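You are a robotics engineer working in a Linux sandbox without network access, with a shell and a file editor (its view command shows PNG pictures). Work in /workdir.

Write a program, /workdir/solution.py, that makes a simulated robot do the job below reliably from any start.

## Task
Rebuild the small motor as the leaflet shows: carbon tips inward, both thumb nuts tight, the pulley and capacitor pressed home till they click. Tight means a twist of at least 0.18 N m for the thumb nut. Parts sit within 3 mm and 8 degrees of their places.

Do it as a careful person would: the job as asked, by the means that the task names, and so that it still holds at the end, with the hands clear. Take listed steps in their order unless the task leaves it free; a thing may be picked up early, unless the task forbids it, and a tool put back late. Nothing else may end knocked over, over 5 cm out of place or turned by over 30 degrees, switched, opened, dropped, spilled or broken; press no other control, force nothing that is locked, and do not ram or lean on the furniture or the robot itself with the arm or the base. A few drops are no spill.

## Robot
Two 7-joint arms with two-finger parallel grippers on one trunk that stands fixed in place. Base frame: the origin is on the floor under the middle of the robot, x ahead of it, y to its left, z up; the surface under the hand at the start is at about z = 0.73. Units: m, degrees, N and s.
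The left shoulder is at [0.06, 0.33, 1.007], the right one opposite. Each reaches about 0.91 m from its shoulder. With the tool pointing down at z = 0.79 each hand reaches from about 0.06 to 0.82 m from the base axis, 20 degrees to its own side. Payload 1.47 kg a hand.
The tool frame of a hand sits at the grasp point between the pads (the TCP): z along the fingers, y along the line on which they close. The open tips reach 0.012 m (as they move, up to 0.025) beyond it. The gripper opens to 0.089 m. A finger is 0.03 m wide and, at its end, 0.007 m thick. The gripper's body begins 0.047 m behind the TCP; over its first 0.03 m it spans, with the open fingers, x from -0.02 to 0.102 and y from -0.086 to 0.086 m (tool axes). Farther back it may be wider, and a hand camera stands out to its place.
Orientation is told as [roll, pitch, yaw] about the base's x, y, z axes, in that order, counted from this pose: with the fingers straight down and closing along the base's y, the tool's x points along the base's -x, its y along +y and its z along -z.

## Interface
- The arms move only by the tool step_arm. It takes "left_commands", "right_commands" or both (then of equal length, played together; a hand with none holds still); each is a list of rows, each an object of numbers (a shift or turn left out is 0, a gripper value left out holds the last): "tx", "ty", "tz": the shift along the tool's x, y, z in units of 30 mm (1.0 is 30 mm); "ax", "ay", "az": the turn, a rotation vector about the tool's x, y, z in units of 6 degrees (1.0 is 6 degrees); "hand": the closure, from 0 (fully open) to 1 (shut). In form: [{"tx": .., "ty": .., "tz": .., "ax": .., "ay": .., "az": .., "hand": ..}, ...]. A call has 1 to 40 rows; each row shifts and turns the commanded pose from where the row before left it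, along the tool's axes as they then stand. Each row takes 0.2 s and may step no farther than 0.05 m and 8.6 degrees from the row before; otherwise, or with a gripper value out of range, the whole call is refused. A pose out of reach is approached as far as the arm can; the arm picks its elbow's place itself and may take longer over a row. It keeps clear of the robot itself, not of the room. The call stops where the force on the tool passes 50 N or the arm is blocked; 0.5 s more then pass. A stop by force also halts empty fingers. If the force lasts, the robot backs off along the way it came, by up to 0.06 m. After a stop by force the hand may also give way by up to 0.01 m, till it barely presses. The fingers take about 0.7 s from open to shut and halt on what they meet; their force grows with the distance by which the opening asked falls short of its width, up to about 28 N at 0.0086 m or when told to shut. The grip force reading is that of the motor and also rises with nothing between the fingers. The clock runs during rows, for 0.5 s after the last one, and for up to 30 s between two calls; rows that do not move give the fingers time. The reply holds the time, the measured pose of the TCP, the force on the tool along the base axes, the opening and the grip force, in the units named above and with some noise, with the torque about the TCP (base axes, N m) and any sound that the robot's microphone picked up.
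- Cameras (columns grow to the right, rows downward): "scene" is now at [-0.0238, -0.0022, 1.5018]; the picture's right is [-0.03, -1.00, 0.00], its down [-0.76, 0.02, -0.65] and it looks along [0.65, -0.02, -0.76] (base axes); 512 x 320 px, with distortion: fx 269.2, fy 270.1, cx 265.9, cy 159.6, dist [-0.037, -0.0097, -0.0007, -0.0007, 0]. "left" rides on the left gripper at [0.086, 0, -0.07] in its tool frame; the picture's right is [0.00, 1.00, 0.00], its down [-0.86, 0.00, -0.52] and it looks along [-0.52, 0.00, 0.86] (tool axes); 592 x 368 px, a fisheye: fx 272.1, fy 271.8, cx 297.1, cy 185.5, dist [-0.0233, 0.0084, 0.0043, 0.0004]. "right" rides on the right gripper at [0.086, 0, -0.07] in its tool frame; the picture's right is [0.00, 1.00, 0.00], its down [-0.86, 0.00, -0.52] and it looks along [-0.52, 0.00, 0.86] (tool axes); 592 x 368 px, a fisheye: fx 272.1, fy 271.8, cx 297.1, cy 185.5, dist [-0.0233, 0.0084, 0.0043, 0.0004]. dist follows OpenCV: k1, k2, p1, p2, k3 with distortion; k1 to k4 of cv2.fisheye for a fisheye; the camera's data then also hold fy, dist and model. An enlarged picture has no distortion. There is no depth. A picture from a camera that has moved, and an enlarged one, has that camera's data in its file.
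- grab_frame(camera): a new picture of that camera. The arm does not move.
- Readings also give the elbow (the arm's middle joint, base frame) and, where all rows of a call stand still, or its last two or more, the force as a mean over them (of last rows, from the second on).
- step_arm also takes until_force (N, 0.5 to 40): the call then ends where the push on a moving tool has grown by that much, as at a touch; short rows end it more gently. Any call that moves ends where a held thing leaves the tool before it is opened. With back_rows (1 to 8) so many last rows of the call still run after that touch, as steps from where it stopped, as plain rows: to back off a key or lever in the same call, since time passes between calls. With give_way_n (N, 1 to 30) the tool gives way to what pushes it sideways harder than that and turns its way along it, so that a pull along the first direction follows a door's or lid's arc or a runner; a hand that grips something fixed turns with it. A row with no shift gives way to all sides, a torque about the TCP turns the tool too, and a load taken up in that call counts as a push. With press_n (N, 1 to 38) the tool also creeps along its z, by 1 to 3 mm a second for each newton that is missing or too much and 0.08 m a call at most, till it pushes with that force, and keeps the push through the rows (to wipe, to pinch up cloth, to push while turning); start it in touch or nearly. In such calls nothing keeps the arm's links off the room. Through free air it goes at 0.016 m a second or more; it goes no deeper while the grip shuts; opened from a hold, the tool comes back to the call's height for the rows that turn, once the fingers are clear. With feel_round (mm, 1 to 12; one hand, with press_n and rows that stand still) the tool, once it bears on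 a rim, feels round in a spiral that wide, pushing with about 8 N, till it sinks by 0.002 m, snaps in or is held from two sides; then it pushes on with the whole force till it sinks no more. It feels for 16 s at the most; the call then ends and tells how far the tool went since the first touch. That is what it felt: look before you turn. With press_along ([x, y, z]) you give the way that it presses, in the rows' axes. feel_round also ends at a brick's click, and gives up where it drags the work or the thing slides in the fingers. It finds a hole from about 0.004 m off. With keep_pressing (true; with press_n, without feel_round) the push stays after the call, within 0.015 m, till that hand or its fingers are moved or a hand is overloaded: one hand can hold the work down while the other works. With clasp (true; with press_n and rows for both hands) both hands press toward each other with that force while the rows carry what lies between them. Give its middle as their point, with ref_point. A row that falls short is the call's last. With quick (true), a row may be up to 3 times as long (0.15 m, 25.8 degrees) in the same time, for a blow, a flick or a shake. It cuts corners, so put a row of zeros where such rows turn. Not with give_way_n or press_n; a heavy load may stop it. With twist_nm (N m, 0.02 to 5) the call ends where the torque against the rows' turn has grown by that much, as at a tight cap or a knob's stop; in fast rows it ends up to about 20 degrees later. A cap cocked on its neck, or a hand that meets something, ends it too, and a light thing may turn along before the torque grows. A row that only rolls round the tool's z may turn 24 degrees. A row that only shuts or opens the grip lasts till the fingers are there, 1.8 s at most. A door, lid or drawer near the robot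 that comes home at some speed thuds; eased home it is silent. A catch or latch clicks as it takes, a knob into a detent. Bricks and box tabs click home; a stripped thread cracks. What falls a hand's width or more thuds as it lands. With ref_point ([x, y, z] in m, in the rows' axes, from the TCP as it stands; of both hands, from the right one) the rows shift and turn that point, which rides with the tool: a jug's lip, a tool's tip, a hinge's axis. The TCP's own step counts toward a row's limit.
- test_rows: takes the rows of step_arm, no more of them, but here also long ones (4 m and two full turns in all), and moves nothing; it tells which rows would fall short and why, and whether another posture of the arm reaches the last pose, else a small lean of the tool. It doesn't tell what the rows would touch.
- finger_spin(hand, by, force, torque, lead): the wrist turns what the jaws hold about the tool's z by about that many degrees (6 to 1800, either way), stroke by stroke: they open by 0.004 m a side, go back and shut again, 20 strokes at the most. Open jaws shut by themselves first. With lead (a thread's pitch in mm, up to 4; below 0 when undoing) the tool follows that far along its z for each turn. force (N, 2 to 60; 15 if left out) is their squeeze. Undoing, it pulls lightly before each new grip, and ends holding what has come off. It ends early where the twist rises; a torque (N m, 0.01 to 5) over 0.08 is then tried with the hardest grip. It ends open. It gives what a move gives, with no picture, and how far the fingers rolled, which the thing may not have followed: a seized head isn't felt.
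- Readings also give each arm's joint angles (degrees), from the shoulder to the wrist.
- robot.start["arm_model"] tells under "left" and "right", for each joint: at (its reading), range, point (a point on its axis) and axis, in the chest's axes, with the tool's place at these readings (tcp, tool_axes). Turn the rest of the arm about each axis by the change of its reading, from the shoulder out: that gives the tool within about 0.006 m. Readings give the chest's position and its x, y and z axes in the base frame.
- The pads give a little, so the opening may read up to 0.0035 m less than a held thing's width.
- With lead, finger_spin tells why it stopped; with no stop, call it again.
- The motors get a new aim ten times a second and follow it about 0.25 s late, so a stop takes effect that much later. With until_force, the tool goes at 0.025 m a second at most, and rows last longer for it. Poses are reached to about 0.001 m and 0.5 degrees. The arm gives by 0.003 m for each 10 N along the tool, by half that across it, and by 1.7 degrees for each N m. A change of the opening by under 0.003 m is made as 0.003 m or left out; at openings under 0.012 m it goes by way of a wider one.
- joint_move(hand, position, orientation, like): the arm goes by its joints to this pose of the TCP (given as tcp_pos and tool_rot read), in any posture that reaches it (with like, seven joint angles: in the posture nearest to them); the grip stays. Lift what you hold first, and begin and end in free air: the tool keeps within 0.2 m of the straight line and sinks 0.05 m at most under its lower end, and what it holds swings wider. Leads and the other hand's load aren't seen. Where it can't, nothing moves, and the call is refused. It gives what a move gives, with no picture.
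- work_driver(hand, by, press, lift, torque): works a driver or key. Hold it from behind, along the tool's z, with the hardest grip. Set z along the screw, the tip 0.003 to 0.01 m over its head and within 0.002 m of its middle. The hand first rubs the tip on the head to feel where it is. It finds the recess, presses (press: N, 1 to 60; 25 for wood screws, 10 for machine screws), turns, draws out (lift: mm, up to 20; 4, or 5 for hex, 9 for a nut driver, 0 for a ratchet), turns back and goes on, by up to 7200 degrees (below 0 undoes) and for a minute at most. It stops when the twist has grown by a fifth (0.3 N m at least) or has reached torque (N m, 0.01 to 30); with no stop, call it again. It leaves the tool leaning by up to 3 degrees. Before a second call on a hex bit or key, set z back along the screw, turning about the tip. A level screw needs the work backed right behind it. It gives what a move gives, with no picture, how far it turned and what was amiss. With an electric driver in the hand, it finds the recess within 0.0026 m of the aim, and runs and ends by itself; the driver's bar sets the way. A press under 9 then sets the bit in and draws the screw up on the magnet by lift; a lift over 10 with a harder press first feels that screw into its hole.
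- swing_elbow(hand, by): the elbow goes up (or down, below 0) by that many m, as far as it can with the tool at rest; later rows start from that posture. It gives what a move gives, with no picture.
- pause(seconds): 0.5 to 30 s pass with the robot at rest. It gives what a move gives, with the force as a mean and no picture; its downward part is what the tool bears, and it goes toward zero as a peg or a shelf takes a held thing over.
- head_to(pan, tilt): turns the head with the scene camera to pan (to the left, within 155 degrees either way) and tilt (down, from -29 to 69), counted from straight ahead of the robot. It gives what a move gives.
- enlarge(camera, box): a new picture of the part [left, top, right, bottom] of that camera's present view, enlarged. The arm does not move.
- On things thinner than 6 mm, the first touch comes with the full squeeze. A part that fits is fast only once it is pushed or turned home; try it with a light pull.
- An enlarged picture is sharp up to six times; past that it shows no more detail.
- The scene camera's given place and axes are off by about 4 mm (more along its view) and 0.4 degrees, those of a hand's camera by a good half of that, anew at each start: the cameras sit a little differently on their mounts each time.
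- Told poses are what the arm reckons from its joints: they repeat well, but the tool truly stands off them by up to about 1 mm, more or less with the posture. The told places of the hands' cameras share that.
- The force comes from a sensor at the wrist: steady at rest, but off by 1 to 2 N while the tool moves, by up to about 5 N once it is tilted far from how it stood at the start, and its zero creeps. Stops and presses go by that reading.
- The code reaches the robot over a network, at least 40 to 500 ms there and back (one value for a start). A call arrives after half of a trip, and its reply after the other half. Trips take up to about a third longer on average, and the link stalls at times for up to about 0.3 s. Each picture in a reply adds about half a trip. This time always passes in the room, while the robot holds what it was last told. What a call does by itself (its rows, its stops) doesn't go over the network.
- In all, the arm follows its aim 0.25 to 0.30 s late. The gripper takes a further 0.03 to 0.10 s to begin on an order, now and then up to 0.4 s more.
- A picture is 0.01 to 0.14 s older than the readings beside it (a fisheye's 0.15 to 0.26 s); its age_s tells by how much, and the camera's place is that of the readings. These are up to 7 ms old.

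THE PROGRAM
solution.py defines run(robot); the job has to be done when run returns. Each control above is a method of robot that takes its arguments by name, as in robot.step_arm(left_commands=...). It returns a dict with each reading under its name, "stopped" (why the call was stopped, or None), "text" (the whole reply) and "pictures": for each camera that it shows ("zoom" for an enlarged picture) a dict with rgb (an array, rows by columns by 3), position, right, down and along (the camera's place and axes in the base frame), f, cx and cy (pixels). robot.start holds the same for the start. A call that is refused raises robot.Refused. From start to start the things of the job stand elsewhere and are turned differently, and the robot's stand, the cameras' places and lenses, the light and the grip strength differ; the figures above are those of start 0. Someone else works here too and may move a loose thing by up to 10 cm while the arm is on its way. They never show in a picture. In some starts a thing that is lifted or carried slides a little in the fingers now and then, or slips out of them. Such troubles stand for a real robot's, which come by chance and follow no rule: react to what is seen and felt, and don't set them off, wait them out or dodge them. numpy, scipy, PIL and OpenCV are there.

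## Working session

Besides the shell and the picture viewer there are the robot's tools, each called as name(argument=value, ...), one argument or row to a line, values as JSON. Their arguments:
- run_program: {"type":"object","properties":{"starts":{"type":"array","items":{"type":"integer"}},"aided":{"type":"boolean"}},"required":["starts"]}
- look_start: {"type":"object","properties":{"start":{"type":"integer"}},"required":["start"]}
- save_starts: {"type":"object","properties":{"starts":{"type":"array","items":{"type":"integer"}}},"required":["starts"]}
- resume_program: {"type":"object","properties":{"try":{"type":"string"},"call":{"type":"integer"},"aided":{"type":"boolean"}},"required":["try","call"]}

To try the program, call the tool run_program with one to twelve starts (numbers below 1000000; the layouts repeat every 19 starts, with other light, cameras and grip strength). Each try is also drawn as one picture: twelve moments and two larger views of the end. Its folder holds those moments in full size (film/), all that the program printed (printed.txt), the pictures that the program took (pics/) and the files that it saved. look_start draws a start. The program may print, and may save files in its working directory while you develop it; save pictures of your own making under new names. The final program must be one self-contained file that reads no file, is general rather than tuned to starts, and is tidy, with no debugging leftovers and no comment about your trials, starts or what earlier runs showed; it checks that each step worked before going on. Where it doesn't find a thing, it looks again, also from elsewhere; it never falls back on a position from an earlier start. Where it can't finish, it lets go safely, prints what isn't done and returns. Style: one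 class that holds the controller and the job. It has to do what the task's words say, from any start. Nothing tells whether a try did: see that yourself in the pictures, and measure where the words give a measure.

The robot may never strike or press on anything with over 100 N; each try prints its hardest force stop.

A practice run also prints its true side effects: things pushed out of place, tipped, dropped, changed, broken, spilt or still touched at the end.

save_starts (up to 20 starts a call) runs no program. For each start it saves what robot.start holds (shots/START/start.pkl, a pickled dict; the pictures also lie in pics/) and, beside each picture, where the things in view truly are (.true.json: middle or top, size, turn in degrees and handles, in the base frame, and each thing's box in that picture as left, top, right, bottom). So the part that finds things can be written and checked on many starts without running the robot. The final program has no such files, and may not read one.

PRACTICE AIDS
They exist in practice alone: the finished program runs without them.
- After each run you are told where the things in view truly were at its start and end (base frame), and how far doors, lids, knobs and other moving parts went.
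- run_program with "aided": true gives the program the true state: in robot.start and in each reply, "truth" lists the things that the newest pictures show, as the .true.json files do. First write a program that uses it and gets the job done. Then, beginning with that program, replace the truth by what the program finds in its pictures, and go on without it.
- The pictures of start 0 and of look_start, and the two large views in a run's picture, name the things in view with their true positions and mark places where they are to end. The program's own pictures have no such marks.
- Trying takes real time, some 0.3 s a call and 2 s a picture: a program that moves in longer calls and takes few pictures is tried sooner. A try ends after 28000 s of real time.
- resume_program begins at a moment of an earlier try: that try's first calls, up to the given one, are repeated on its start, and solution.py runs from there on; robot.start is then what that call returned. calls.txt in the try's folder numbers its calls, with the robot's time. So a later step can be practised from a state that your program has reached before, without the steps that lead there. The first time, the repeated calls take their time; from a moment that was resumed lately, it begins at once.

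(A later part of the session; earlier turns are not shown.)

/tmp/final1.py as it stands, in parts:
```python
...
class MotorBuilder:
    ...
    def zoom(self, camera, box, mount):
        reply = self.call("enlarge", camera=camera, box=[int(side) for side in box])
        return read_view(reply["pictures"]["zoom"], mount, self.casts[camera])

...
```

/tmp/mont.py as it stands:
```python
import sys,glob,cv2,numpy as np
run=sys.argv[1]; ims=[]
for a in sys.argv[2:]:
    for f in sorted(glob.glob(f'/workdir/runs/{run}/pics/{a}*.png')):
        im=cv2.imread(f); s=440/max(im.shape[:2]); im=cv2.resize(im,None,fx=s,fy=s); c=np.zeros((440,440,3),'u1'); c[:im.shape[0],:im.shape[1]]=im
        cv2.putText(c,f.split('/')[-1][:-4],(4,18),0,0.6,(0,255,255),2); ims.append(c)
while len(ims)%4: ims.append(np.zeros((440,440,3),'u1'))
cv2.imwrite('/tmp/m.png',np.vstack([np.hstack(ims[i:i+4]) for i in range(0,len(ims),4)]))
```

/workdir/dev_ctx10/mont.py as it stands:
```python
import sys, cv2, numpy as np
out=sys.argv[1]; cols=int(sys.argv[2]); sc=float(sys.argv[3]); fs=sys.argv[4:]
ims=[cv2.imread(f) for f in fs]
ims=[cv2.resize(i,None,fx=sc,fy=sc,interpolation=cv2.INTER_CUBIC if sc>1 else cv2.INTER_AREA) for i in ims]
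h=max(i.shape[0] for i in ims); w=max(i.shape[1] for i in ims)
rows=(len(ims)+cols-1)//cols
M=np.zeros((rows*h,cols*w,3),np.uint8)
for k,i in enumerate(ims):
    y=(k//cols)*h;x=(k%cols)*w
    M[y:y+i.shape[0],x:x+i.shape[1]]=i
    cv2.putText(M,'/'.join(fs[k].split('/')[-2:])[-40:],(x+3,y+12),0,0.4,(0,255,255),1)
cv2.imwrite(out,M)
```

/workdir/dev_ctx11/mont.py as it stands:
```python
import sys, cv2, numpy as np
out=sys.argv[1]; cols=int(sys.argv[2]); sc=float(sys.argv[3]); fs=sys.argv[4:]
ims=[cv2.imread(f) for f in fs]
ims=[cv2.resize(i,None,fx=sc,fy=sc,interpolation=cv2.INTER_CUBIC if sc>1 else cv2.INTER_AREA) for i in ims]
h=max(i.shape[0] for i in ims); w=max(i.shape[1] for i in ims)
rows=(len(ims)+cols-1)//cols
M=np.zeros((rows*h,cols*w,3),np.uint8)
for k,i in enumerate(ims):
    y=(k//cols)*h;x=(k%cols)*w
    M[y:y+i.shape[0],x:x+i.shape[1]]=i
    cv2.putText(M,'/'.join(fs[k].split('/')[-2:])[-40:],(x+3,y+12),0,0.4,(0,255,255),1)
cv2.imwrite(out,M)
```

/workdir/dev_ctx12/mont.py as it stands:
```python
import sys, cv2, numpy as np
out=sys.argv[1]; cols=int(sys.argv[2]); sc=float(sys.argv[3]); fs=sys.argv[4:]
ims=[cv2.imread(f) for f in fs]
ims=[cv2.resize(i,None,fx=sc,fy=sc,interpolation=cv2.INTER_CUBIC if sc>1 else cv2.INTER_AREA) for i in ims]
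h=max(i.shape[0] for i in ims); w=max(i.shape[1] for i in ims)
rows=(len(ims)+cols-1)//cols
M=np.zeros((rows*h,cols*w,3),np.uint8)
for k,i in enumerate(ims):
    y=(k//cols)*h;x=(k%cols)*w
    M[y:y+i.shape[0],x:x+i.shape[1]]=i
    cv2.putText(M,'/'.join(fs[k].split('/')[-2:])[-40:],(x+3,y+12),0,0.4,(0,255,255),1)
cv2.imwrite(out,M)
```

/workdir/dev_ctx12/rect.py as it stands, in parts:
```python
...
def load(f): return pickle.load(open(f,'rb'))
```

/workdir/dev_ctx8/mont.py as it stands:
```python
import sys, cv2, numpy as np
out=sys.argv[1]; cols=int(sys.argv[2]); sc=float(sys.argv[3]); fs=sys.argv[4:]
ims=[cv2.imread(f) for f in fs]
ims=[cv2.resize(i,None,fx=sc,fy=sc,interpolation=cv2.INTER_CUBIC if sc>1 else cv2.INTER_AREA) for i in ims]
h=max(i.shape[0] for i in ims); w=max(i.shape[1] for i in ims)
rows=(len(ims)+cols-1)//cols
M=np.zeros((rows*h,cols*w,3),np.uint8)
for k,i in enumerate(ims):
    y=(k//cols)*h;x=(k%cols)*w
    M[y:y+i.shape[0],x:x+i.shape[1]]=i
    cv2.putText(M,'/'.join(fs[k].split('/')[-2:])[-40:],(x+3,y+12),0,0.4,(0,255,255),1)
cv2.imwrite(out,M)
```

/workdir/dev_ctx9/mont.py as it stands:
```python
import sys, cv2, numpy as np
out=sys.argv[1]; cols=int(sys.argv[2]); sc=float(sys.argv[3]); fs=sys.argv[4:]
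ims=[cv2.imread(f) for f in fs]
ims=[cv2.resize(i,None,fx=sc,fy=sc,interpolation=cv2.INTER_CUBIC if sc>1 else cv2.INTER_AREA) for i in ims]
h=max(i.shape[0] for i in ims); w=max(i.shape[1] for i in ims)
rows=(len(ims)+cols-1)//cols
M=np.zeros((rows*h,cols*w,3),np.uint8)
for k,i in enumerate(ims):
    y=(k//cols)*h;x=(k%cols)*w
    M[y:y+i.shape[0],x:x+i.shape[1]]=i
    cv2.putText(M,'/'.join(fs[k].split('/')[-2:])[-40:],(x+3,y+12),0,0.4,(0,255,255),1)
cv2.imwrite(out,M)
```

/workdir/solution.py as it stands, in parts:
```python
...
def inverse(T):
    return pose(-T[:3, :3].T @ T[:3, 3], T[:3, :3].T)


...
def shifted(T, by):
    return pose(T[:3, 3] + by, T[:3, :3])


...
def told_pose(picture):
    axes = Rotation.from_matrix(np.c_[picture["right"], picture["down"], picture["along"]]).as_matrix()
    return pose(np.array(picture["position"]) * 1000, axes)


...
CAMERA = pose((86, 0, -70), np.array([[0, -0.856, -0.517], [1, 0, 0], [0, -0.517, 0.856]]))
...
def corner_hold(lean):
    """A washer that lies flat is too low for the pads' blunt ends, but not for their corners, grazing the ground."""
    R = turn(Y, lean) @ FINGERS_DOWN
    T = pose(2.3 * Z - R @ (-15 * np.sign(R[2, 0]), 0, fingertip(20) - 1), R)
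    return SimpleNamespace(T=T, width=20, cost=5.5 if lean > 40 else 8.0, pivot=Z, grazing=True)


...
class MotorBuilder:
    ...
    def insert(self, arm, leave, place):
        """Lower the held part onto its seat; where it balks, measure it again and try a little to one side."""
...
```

View /tmp/ends.png

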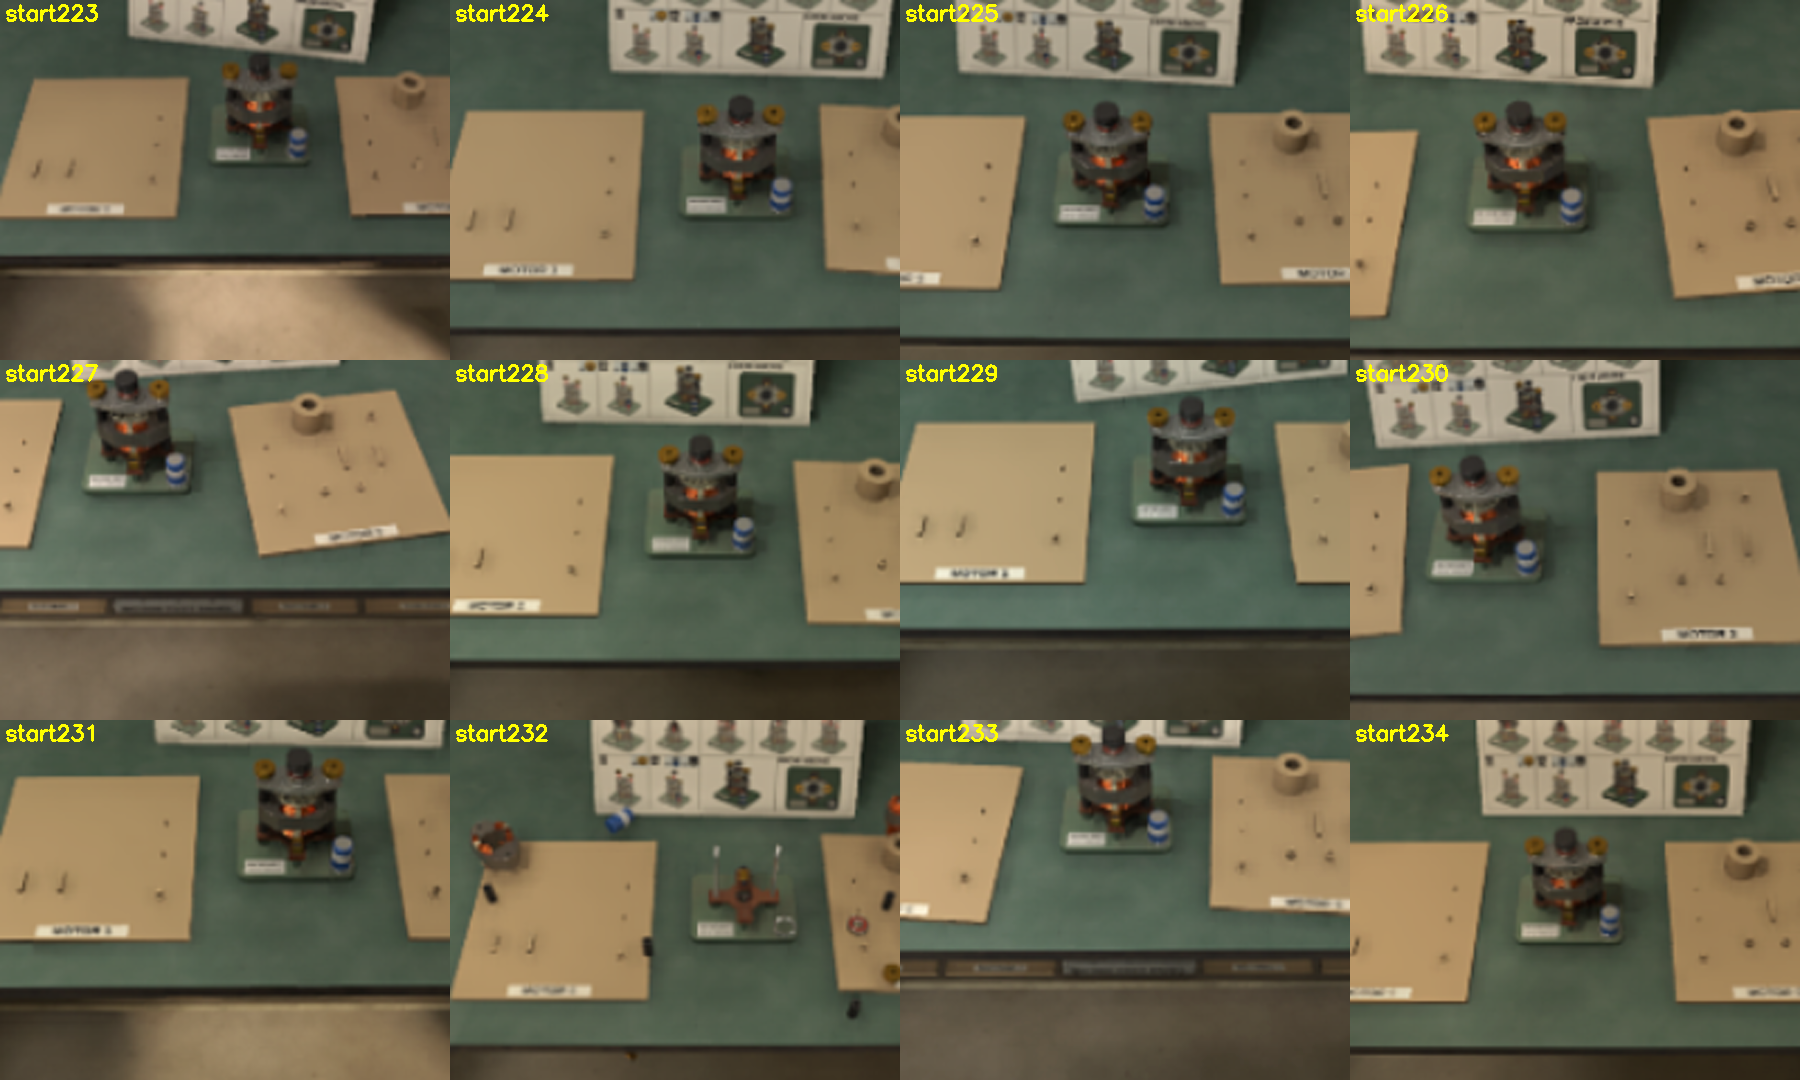

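View /workdir/runs/040_start225/film.png

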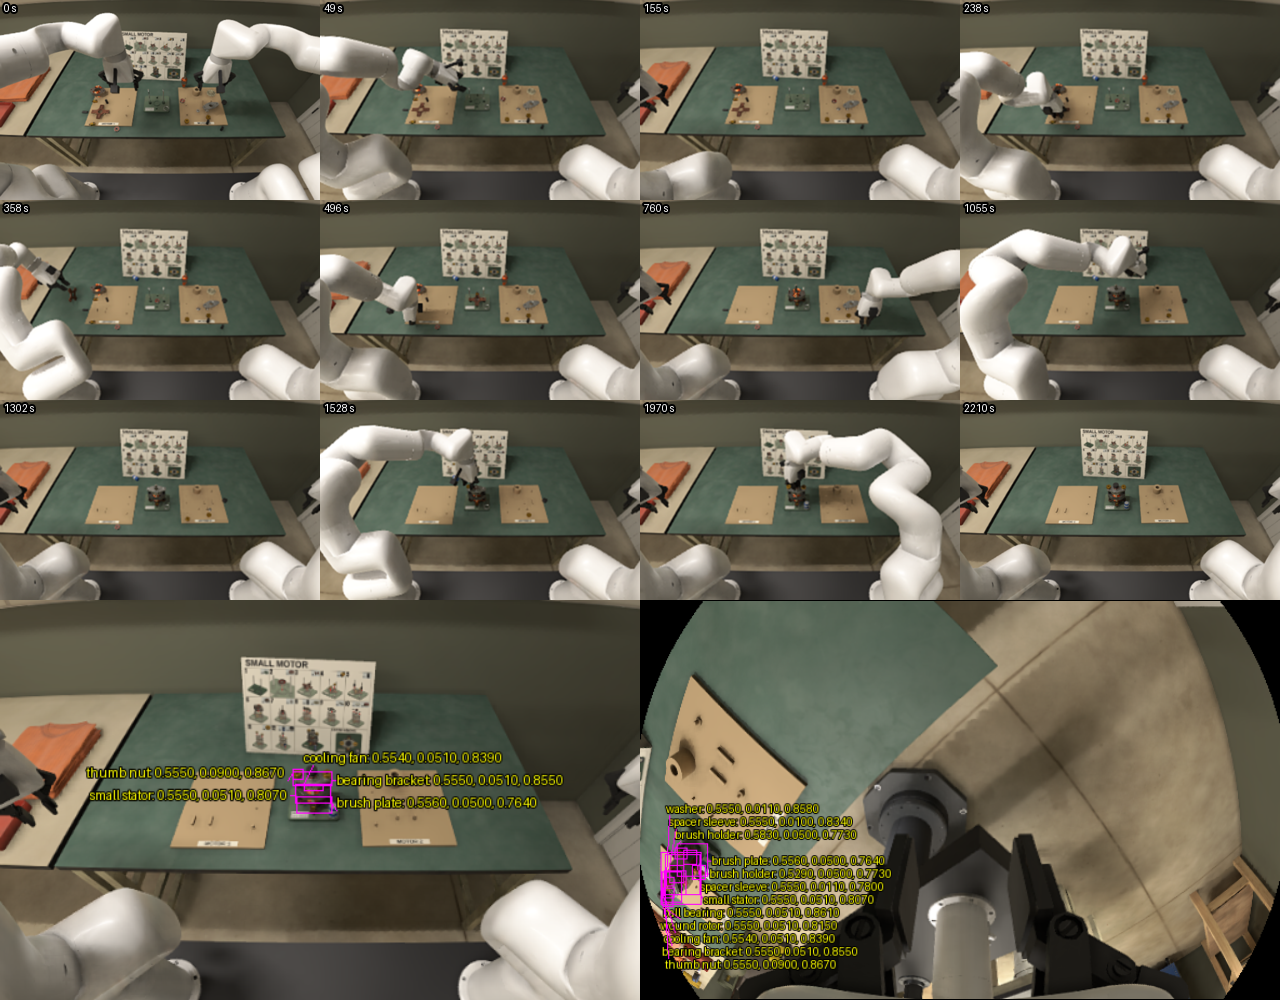

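```bash
cd /workdir && python - <<'E'
import glob,json
calls=[l.split() for l in open('runs/040_start225/calls.txt')]
en=[(int(c[0]),float(c[1])) for c in calls if c[3]=='enlarge']
pics=sorted(glob.glob('runs/040_start225/pics/*zoom.json'),key=lambda f:int(f.split('/')[-1].split('_')[0]))
print(len(en),len(pics))
for (n,t),f in zip(en,pics):
    if 225<t<400 or 900<t<1750:
        j=json.load(open(f)); print(f.split('/')[-1][:-10],n,int(t),[int(1000*x) for x in j['position']],int(j['f']),end=' | ')
E
```

```text
237 237
099 80 232 [618, 370, 874] 671 | 107 87 245 [-26, 0, 1498] 707 | 108 88 245 [-26, 0, 1498] 706 | 109 89 245 [-26, 0, 1498] 733 | 110 90 246 [-26, 0, 1498] 733 | 111 91 246 [-26, 0, 1498] 719 | 112 92 246 [-26, 0, 1498] 718 | 115 94 262 [385, 559, 1035] 596 | 118 96 279 [553, 380, 814] 689 | 129 106 304 [664, 366, 1035] 476 | 132 108 318 [574, 736, 812] 646 | 142 117 343 [663, 366, 1035] 476 | 145 119 357 [578, 678, 877] 623 | 155 128 382 [433, -9, 1005] 869 | 156 129 383 [433, -9, 1005] 582 | 391 348 909 [560, -351, 877] 697 | 396 353 922 [556, 108, 989] 589 | 397 354 922 [556, 108, 989] 626 | 405 362 936 [555, 132, 998] 644 | 410 366 950 [665, -64, 1035] 979 | 412 368 956 [536, -253, 875] 1569 | 419 375 970 [-26, 0, 1498] 708 | 420 376 971 [-26, 0, 1498] 707 | 421 377 971 [-26, 0, 1498] 733 | 422 378 971 [-26, 0, 1498] 733 | 423 379 971 [-26, 0, 1498] 719 | 424 380 972 [-26, 0, 1498] 718 | 426 382 981 [661, -59, 1035] 975 | 429 385 996 [476, -105, 873] 1559 | 435 390 1005 [555, 147, 987] 617 | 436 391 1006 [555, 147, 987] 1494 | 443 398 1015 [556, 175, 996] 673 | 445 400 1024 [658, -102, 1035] 987 | 447 402 1030 [542, -315, 875] 1561 | 454 409 1045 [-26, 0, 1498] 707 | 455 410 1045 [-26, 0, 1498] 706 | 456 411 1046 [-26, 0, 1498] 733 | 457 412 1046 [-26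, 0, 1498] 733 | 458 413 1046 [-26, 0, 1498] 719 | 459 414 1046 [-26, 0, 1498] 718 | 462 416 1055 [628, -94, 1035] 1012 | 465 419 1068 [522, -168, 873] 1559 | 471 425 1082 [-26, 0, 1498] 707 | 472 426 1082 [-26, 0, 1498] 706 | 473 427 1083 [-26, 0, 1498] 733 | 474 428 1083 [-26, 0, 1498] 733 | 475 429 1083 [-26, 0, 1498] 719 | 476 430 1083 [-26, 0, 1498] 718 | 482 436 1101 [543, -52, 1036] 965 | 484 438 1107 [524, -325, 875] 1569 | 492 445 1120 [-26, 0, 1498] 707 | 493 446 1120 [-26, 0, 1498] 706 | 494 447 1120 [-26, 0, 1498] 733 | 495 448 1120 [-26, 0, 1498] 733 | 496 449 1121 [-26, 0, 1498] 719 | 497 450 1121 [-26, 0, 1498] 718 | 499 452 1128 [492, -466, 1035] 988 | 501 454 1134 [549, -208, 873] 1571 | 504 457 1147 [524, -286, 912] 1482 | 511 464 1162 [-26, 0, 1498] 707 | 512 465 1162 [-26, 0, 1498] 706 | 513 466 1162 [-26, 0, 1498] 733 | 514 467 1163 [-26, 0, 1498] 733 | 515 468 1163 [-26, 0, 1498] 719 | 516 469 1163 [-26, 0, 1498] 718 | 519 471 1172 [519, -47, 1035] 986 | 521 473 1181 [550, -195, 876] 1569 | 524 476 1194 [503, -293, 911] 1491 | 530 482 1207 [-26, 0, 1498] 707 | 531 483 1207 [-26, 0, 1498] 706 | 532 484 1208 [-26, 0, 1498] 733 | 533 485 1208 [-26, 0, 1498] 733 | 534 486 1208 [-26, 0, 1498] 719 | 535 487 1209 [-26, 0, 1498] 718 | 537 489 1218 [700, -267, 1036] 982 | 539 491 1224 [506, -219, 913] 1491 | 547 498 1239 [-26, 0, 1498] 707 | 548 499 1239 [-26, 0, 1498] 706 | 549 500 1239 [-26, 0, 1498] 733 | 550 501 1239 [-26, 0, 1498] 733 | 551 502 1240 [-26, 0, 1498] 719 | 552 503 1240 [-26, 0, 1498] 718 | 554 505 1248 [652, -392, 1036] 982 | 556 507 1254 [522, -189, 873] 1569 | 562 513 1266 [-26, 0, 1498] 707 | 563 514 1267 [-26, 0, 1498] 706 | 564 515 1267 [-26, 0, 1498] 733 | 565 516 1267 [-26, 0, 1498] 733 | 566 517 1267 [-26, 0, 1498] 719 | 567 518 1268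 [-26, 0, 1498] 718 | 569 520 1277 [642, -402, 1035] 982 | 571 522 1283 [483, -189, 873] 1571 | 573 524 1289 [518, -221, 913] 1491 | 579 530 1301 [-26, 0, 1498] 707 | 580 531 1301 [-26, 0, 1498] 706 | 581 532 1301 [-26, 0, 1498] 733 | 582 533 1302 [-26, 0, 1498] 733 | 583 534 1302 [-26, 0, 1498] 719 | 585 535 1302 [-26, 0, 1498] 718 | 587 537 1310 [503, -48, 1034] 1006 | 589 539 1320 [482, -180, 873] 1567 | 595 545 1334 [-26, 0, 1498] 707 | 596 546 1334 [-26, 0, 1498] 706 | 597 547 1334 [-26, 0, 1498] 733 | 598 548 1335 [-26, 0, 1498] 733 | 599 549 1335 [-26, 0, 1498] 719 | 600 550 1335 [-26, 0, 1498] 718 | 602 552 1343 [505, -49, 1037] 1006 | 604 554 1356 [500, -255, 915] 1440 | 610 559 1371 [567, -54, 1034] 666 | 611 560 1371 [567, -54, 1034] 1440 | 619 568 1383 [559, 11, 1040] 801 | 621 570 1388 [763, -31, 1036] 518 | 625 574 1403 [382, 48, 1033] 951 | 627 576 1411 [461, 257, 862] 1366 | 632 581 1421 [603, 36, 991] 634 | 633 582 1421 [604, 36, 991] 1257 | 639 588 1430 [627, 31, 997] 758 | 641 590 1434 [608, 252, 1035] 486 | 643 592 1441 [608, -15, 1035] 881 | 646 594 1447 [468, -197, 878] 1547 | 651 599 1457 [597, 48, 998] 650 | 652 600 1458 [597, 48, 998] 1448 | 671 617 1681 [502, -445, 1036] 893 | 673 619 1688 [542, -234, 880] 1516 | 678 624 1698 [597, 53, 999] 550 | 679 625 1698 [597, 53, 999] 1448 | 
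```

```bash
cd /workdir && python /tmp/mont.py 040_start225 410 412 426 429 436 443 445 447 462 465 482 484 499 501 504 519 && cp /tmp/m.png /tmp/m1.png && python /tmp/mont.py 040_start225 521 524 537 539 554 556 569 571 573 587 589 602 604 611 099 115 && cp /tmp/m.png /tmp/m2.png
```

```text
(no output)
```

View /tmp/m1.png

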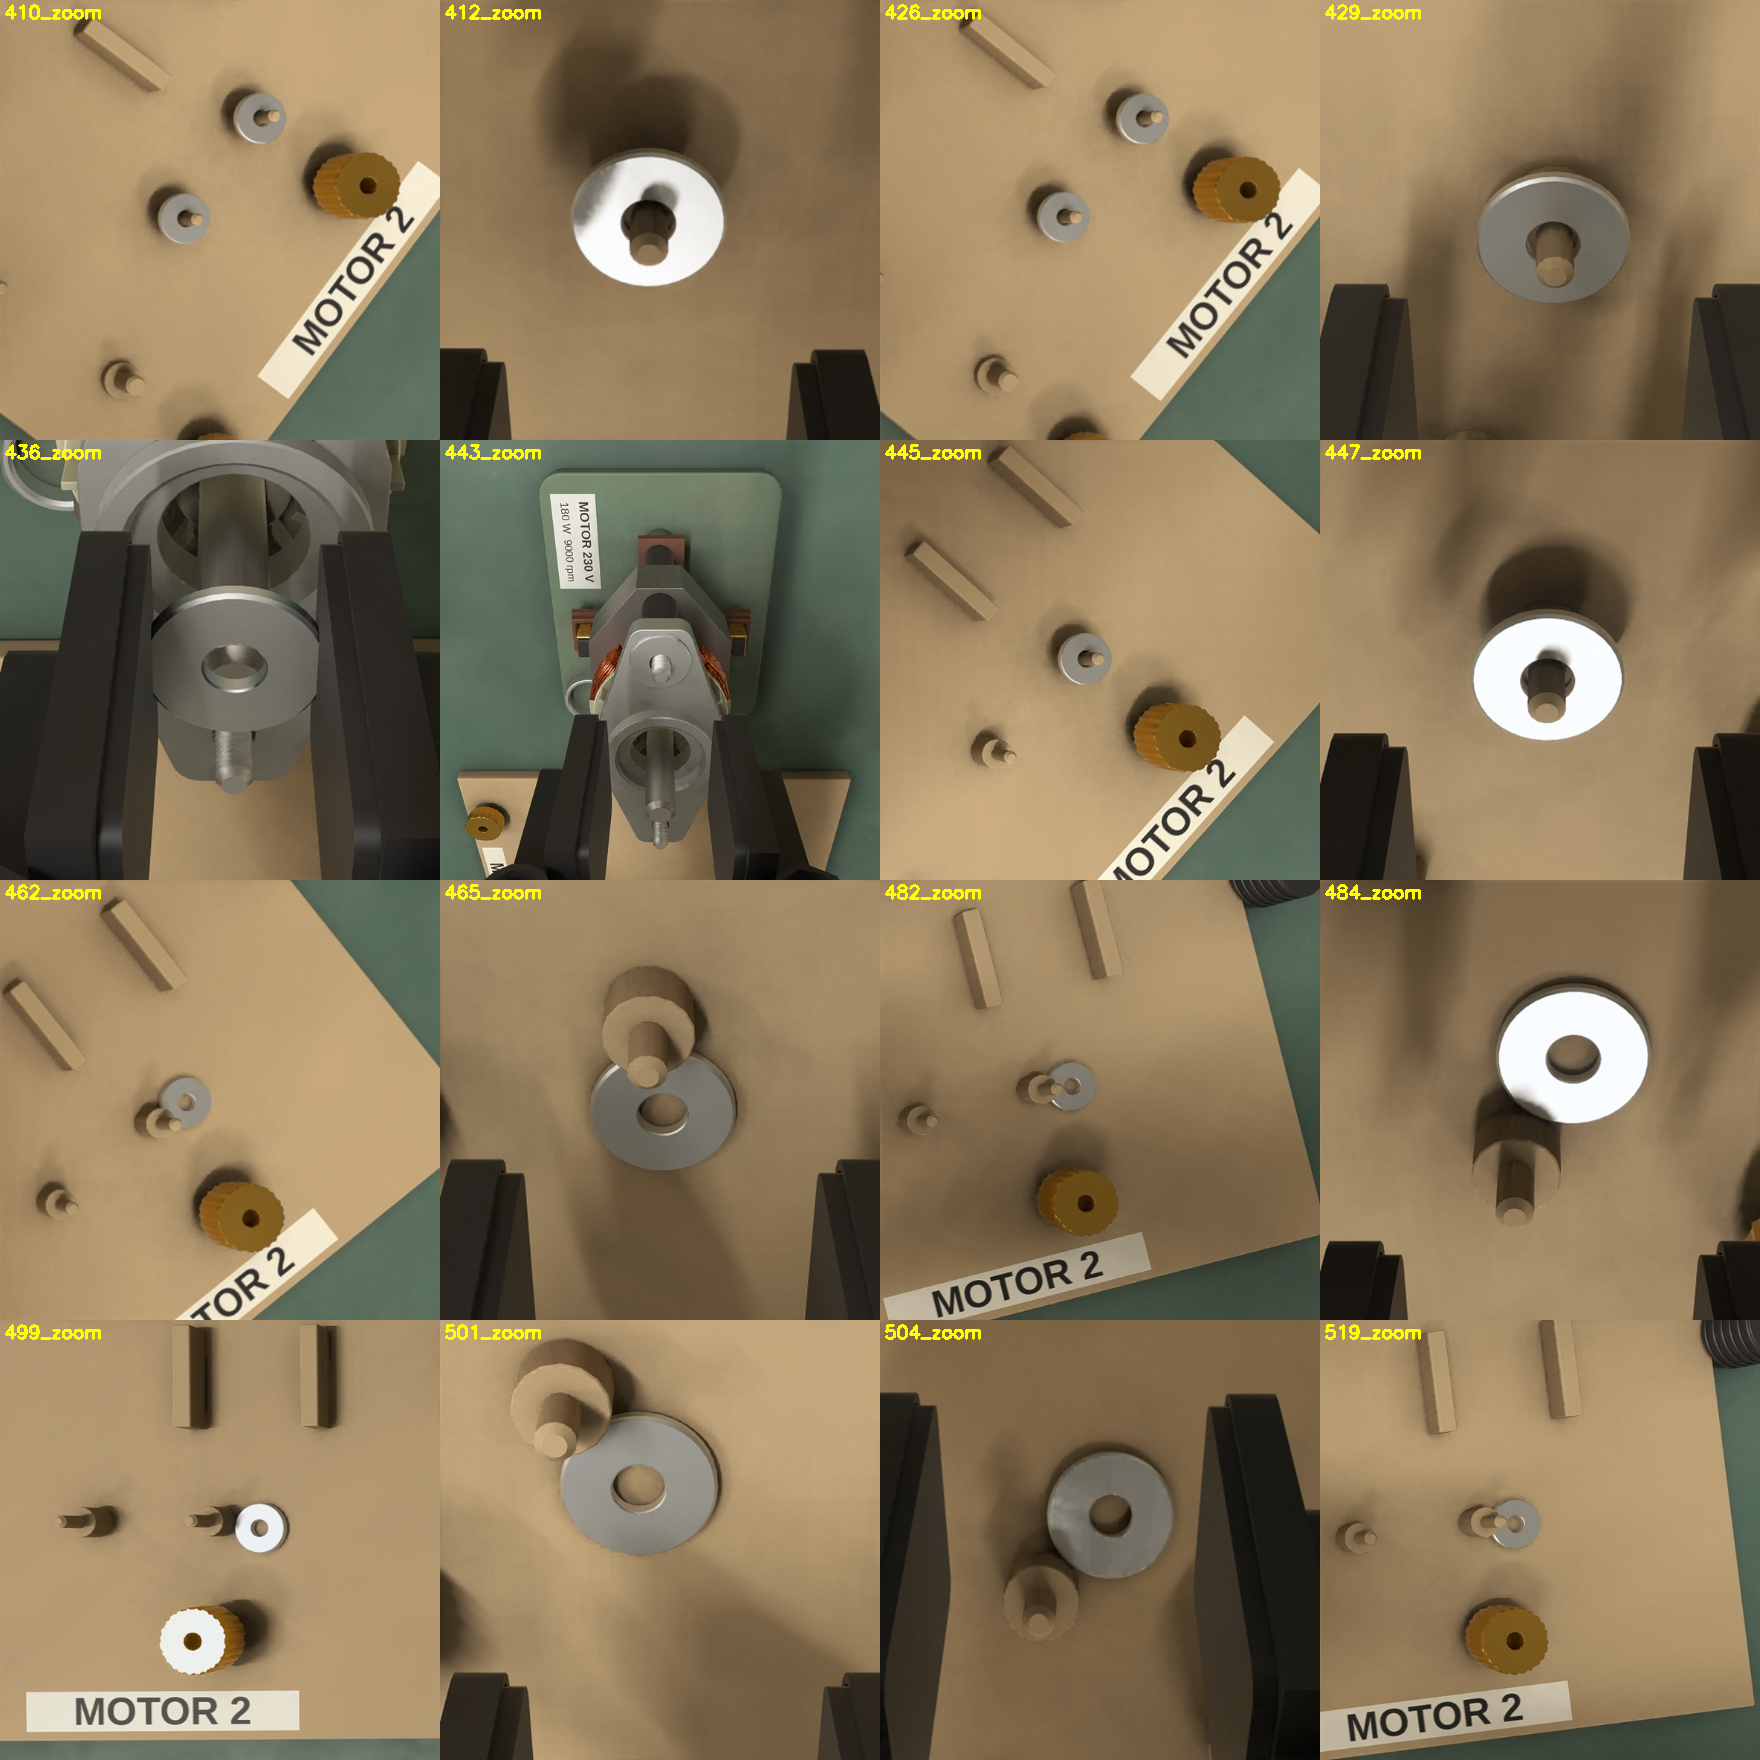

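View /tmp/m2.png

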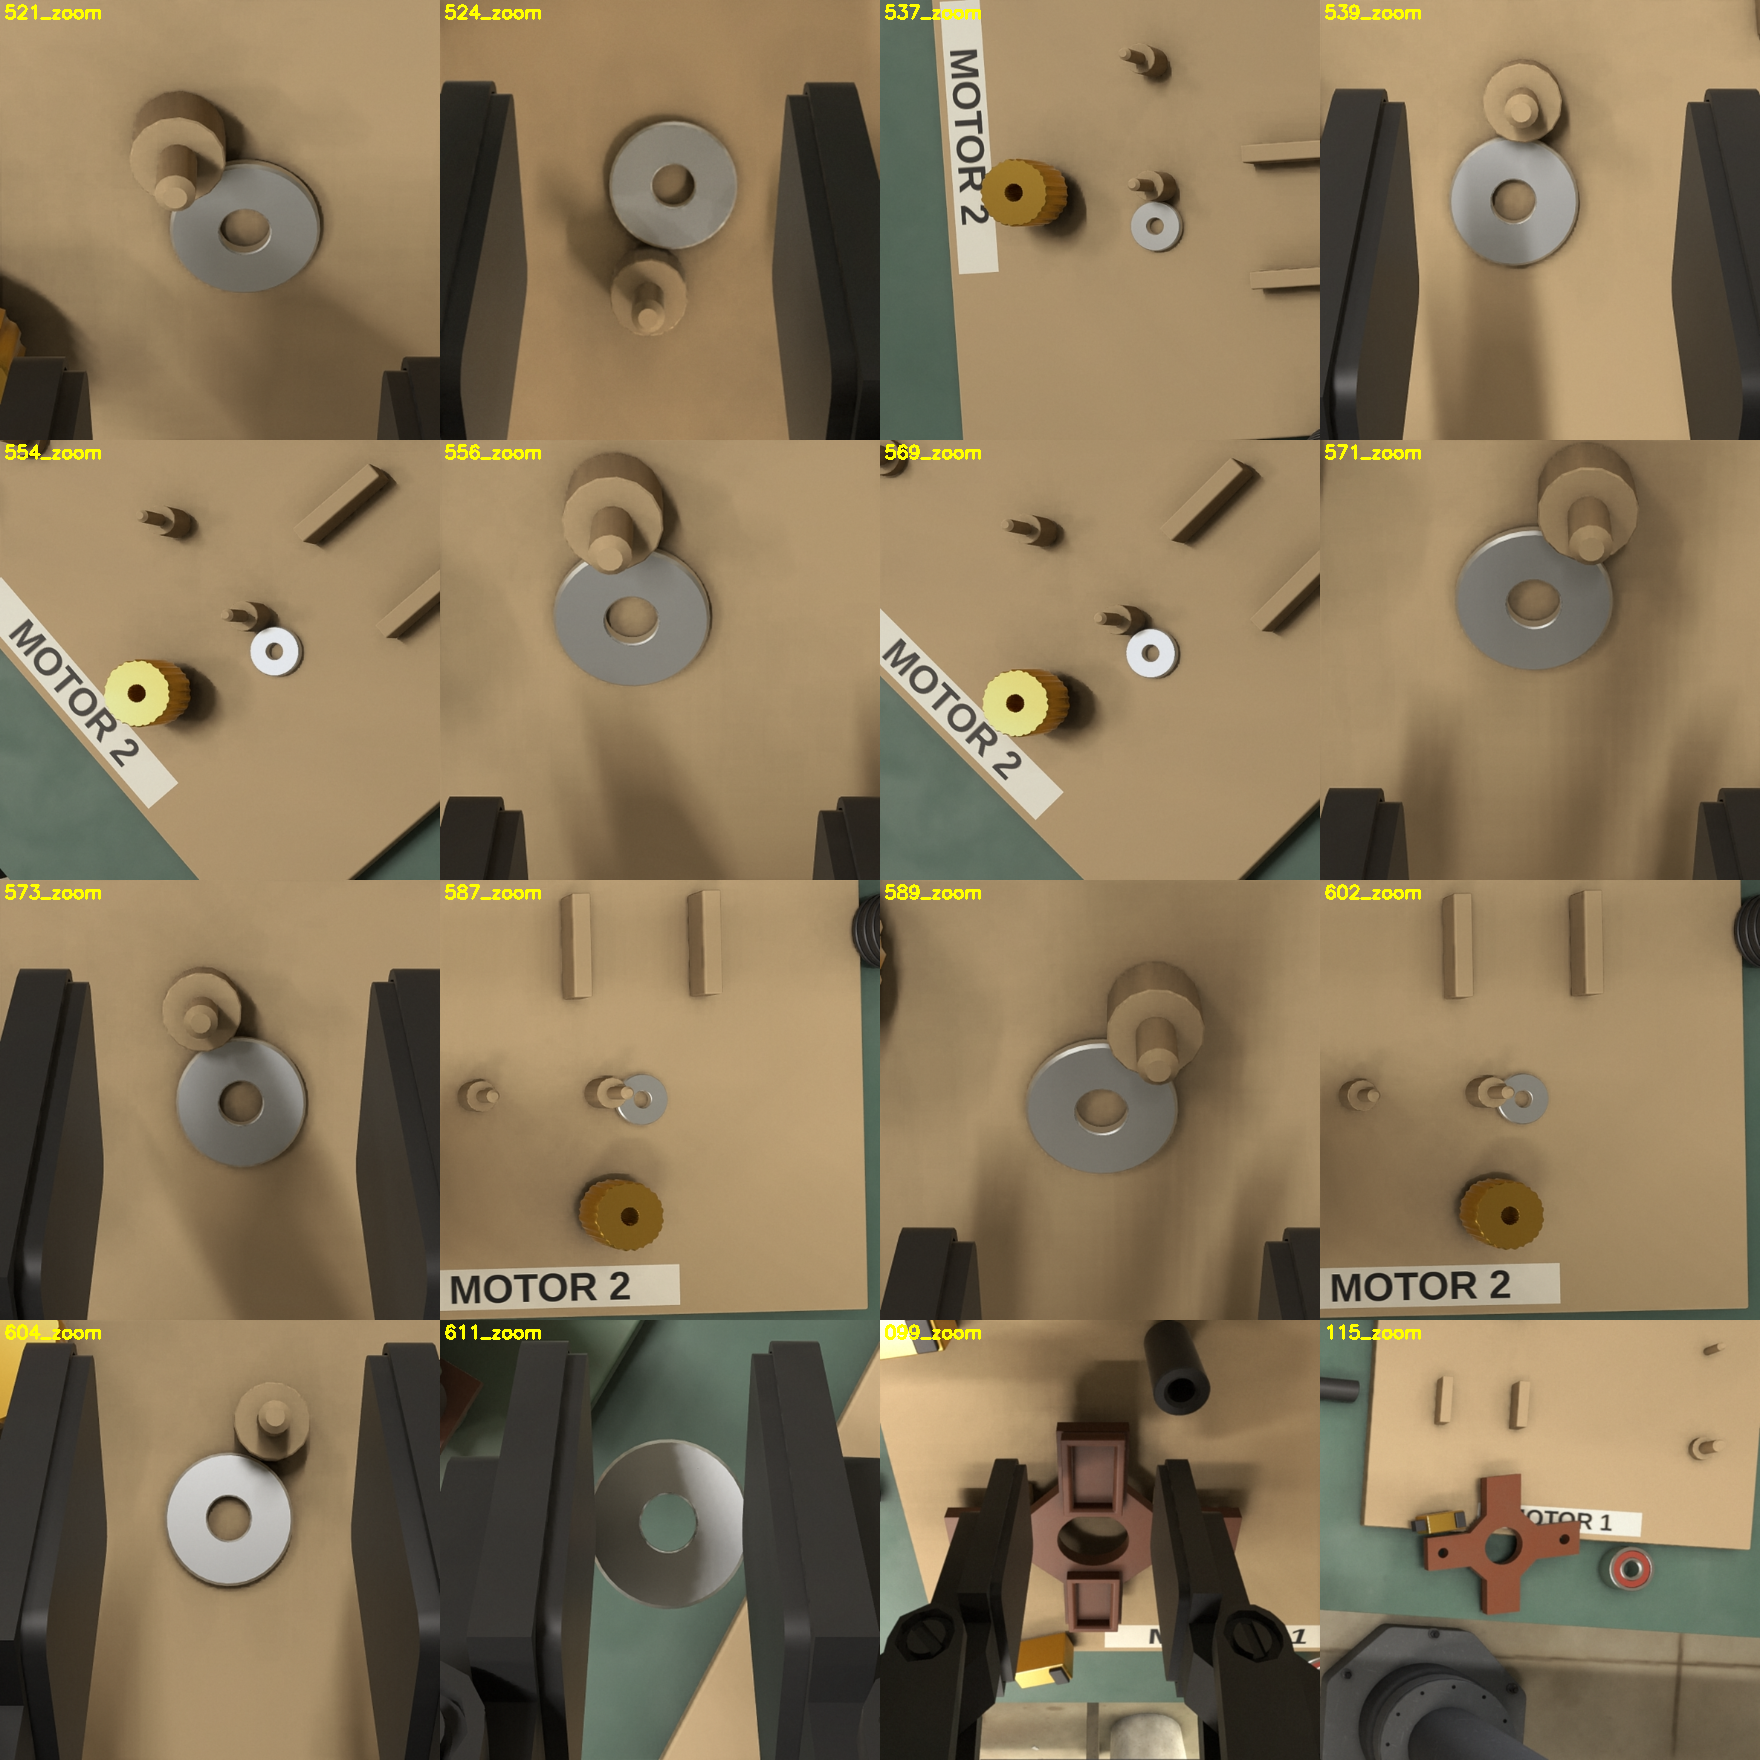

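```bash
cd /workdir && nproc; sed -n 366,560p runs/040_start225/calls.txt | awk '{d=$2-p; p=$2; printf "%s:%s%.1f ", $1, substr($4,1,1), d} $4=="enlarge" && last!="enlarge" {printf "\n"} {last=$4}'; echo; grep -a -A3 'step_a.*' /dev/null; grep -al 'did not close on the washer' runs/*/log.txt | tr '\n' ' '
```

```text
2
366:e950.8 
367:s5.6 368:e0.1 
369:s1.8 370:s2.6 371:s1.1 372:s2.1 373:s5.1 374:j1.4 375:e0.2 
376:e0.3 377:e0.2 378:e0.3 379:e0.3 380:e0.3 381:s9.3 382:e0.2 
383:s6.9 384:s7.4 385:e0.1 
386:s1.9 387:s2.5 388:s1.2 389:s3.9 390:e0.2 
391:e0.5 392:s1.3 393:s1.7 394:s1.2 395:s2.5 396:s1.1 397:s1.6 398:e0.2 
399:s8.0 400:e0.1 
401:s6.4 402:e0.2 
403:s1.9 404:s2.5 405:s1.4 406:s3.2 407:s3.9 408:j1.8 409:e0.1 
410:e0.3 411:e0.3 412:e0.2 413:e0.3 414:e0.3 415:s8.2 416:e0.2 
417:s6.6 418:s6.6 419:e0.2 
420:s2.1 421:s2.5 422:s1.4 423:s1.1 424:s6.6 425:e0.2 
426:e0.2 427:e0.3 428:e0.3 429:e0.2 430:e0.3 431:s7.2 432:s3.8 433:j2.4 434:j2.4 435:s1.6 436:e0.1 
437:s5.6 438:e0.2 
439:s2.1 440:s2.5 441:s1.2 442:s1.1 443:s4.2 444:j1.6 445:e0.2 
446:e0.3 447:e0.3 448:e0.2 449:e0.3 450:e0.3 451:s6.8 452:e0.2 
453:s6.4 454:e0.1 
455:s5.8 456:s6.5 457:e0.2 
458:s1.9 459:s1.2 460:s2.5 461:s1.1 462:s1.4 463:s6.5 464:e0.2 
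465:e0.3 466:e0.3 467:e0.2 468:e0.3 469:e0.3 470:s8.4 471:e0.2 
472:s8.9 473:e0.2 
474:s6.1 475:s6.4 476:e0.2 
477:s1.9 478:s2.5 479:s1.4 480:s1.3 481:s6.4 482:e0.2 
483:e0.2 484:e0.3 485:e0.3 486:e0.3 487:e0.2 488:s9.5 489:e0.2 
490:s6.0 491:e0.1 
492:s2.0 493:s2.6 494:s1.1 495:s1.2 496:s5.3 497:j1.8 498:e0.2 
499:e0.3 500:e0.3 501:e0.2 502:e0.3 503:e0.3 504:s8.3 505:e0.1 
506:s5.0 507:e0.2 
508:s1.7 509:s2.3 510:s1.4 511:s1.1 512:s6.2 513:e0.1 
514:e0.3 515:e0.3 516:e0.3 517:e0.2 518:e0.3 519:s8.9 520:e0.2 
521:s6.4 522:e0.2 
523:s5.0 524:e0.2 
525:s1.7 526:s2.6 527:s1.1 528:s1.2 529:s5.3 530:e0.2 
531:e0.3 532:e0.3 533:e0.2 534:e0.3 535:e0.3 536:s7.7 537:e0.2 
538:s9.3 539:e0.2 
540:s2.2 541:s2.3 542:s1.2 543:s1.1 544:s7.4 545:e0.2 
546:e0.2 547:e0.3 548:e0.3 549:e0.3 550:e0.2 551:s7.8 552:e0.2 
553:s13.0 554:e0.2 
555:s1.6 556:s3.1 557:s2.1 558:s7.5 559:e0.3 
560:e0.4 
runs/024_start76/log.txt runs/024_start85/log.txt runs/028_start78/log.txt 
```

```bash
cd /workdir && cat > /tmp/h.py <<'E'
import json,sys
sys.path.insert(0,'/workdir')
from solution import *
for n in (412,429,447,465,484,501,504,521,524,539,556,571,573,589,604):
    j=json.load(open(f'runs/040_start225/pics/{n}_zoom.json')); C=told_pose(j); tool=C@inverse(CAMERA)
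    lean=np.degrees(np.arcsin(tool[2,0])); yaw=np.degrees(np.arctan2(tool[1,1],tool[0,1]))-90
    s=f'{n} tool {np.round(tool[:3,3],1)} lean {lean:.0f} yaw {yaw:.0f}'
    if abs(lean)>20:
        h=corner_hold(round(lean/5)*5); W=shifted(tool,-35*Z)@inverse(h.T); s+=f' washer {np.round(W[:3,3],1)} holdz {h.T[2,3]:.1f}'
    print(s)
E
python /tmp/h.py; grep -a -B14 -A2 'did not close on the washer' runs/028_start78/log.txt | cut -c1-200 | head -80
```

```text
412 tool [ 493.9 -179.6  805.6] lean 0 yaw -240
429 tool [ 498.7 -189.   803.8] lean -0 yaw -75
447 tool [ 499.5 -240.9  805.6] lean -0 yaw -240
465 tool [ 499.6 -251.8  803.9] lean -0 yaw -105
484 tool [ 497.3 -243.3  805.7] lean 0 yaw -252
501 tool [ 491.6 -271.7  803.7] lean -0 yaw -132
504 tool [ 503.2 -253.4  808.6] lean 30 yaw -237 washer [ 502.6 -252.6  742.9] holdz 30.7
521 tool [ 493.7 -260.5  806.3] lean 0 yaw -131
524 tool [ 501.  -253.5  808.1] lean 30 yaw -266 washer [ 500.9 -252.5  742.5] holdz 30.7
539 tool [ 503.2 -259.3  809.9] lean 30 yaw -94 washer [ 503.1 -260.2  744.2] holdz 30.7
556 tool [ 499.1 -272.2  804. ] lean -0 yaw -106
571 tool [ 504.  -272.3  803.6] lean 0 yaw -76
573 tool [ 498.  -254.9  809.5] lean 30 yaw -121 washer [ 497.6 -255.7  743.9] holdz 30.7
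589 tool [ 504.4 -263.4  803.4] lean 0 yaw -75
604 tool [ 502.9 -266.8  805. ] lean 45 yaw -75 washer [ 501.2 -260.7  740.1] holdz 29.9
[310 844]   step_a l 11  [677.4   3.3 931.9] F [ 0.2 -0.3 -0.2] M [ 0.03  0.   -0.01] w24.8 
[311 844]   view left [412. 134. 516. 238.] inspect
[311 844]     note washer sc1.15 [ 491.5 -100.   748. ] z[ 0. -0.  1.] ERR[-1.5  1.   0. ] tilt 0.0/0
[311 844]     plan washer 3.2 left w 20 [-10.   0.  21.] yaw-255 lean-0 roll0 c0.5 l0.0 | yaw-225 lean-0 roll0 c1.9 l4.6 
[312 850]   step_a l 13  [ 493.3 -108.5  803.5] F [ 0.1 -0.2 -0.1] M [ 0.04  0.02 -0.01] w28.8 
[312 850]      off [-0.7  1.2  0.4] [ 0.1 -0.2 -0.2]
[313 850]   view left [247. 161. 347. 261.] close_up
[313 850]     note washer sc0.99 [ 491.6 -101.6  748. ] z[0. 0. 1.] ERR[-1.4 -0.6  0. ] tilt 0.0/0
[313 850]     plan washer 4.4 left w 20 [ 0.  0. 24.] yaw-255 lean0 roll0 c1.4 l0.0 | yaw90 lean0 roll0 c1.3 l2.1 
[314 852]   step_a l 2  [ 491.5 -101.3  803.2] F [ 0.1 -0.1  0. ] M [ 0.03  0.   -0.02] w28.8 
[315 855]   step_a l 8 {'until_force': 6} [ 491.6 -101.7  770.6] F [ 0.2 -0.1  0. ] M [ 0.03  0.03 -0.01] w28.8 
[316 857]   step_a l 1  [ 491.1 -102.4  773.1] F [-1.5  0.5  3.5] M [ 0.08 -0.03 -0.01] w11.9  stopped in row 1 (left hand): the held thing left the tool; the commanded pose is now the measured one
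[316 857]      off [-0.5 -0.8  2.5] [ 0.1 -0.2 -0. ]
[317 859]   step_a l 1  [ 491.7 -102.6  773.5] F [ 0.  -0.1 -0.2] M [ 0.01 -0.01 -0.02] w28.8 
[317 859] !!!! SETBACK the fingers did not close on the washer
[317 859] ==== STEP 13 washer call 317 recover
[318 864]   step_a l 24  [ 326.9  581.8 1006.5] F [ 0.3 -0.6 -0.3] M [ 0.1   0.02 -0.02] w28.8 
```

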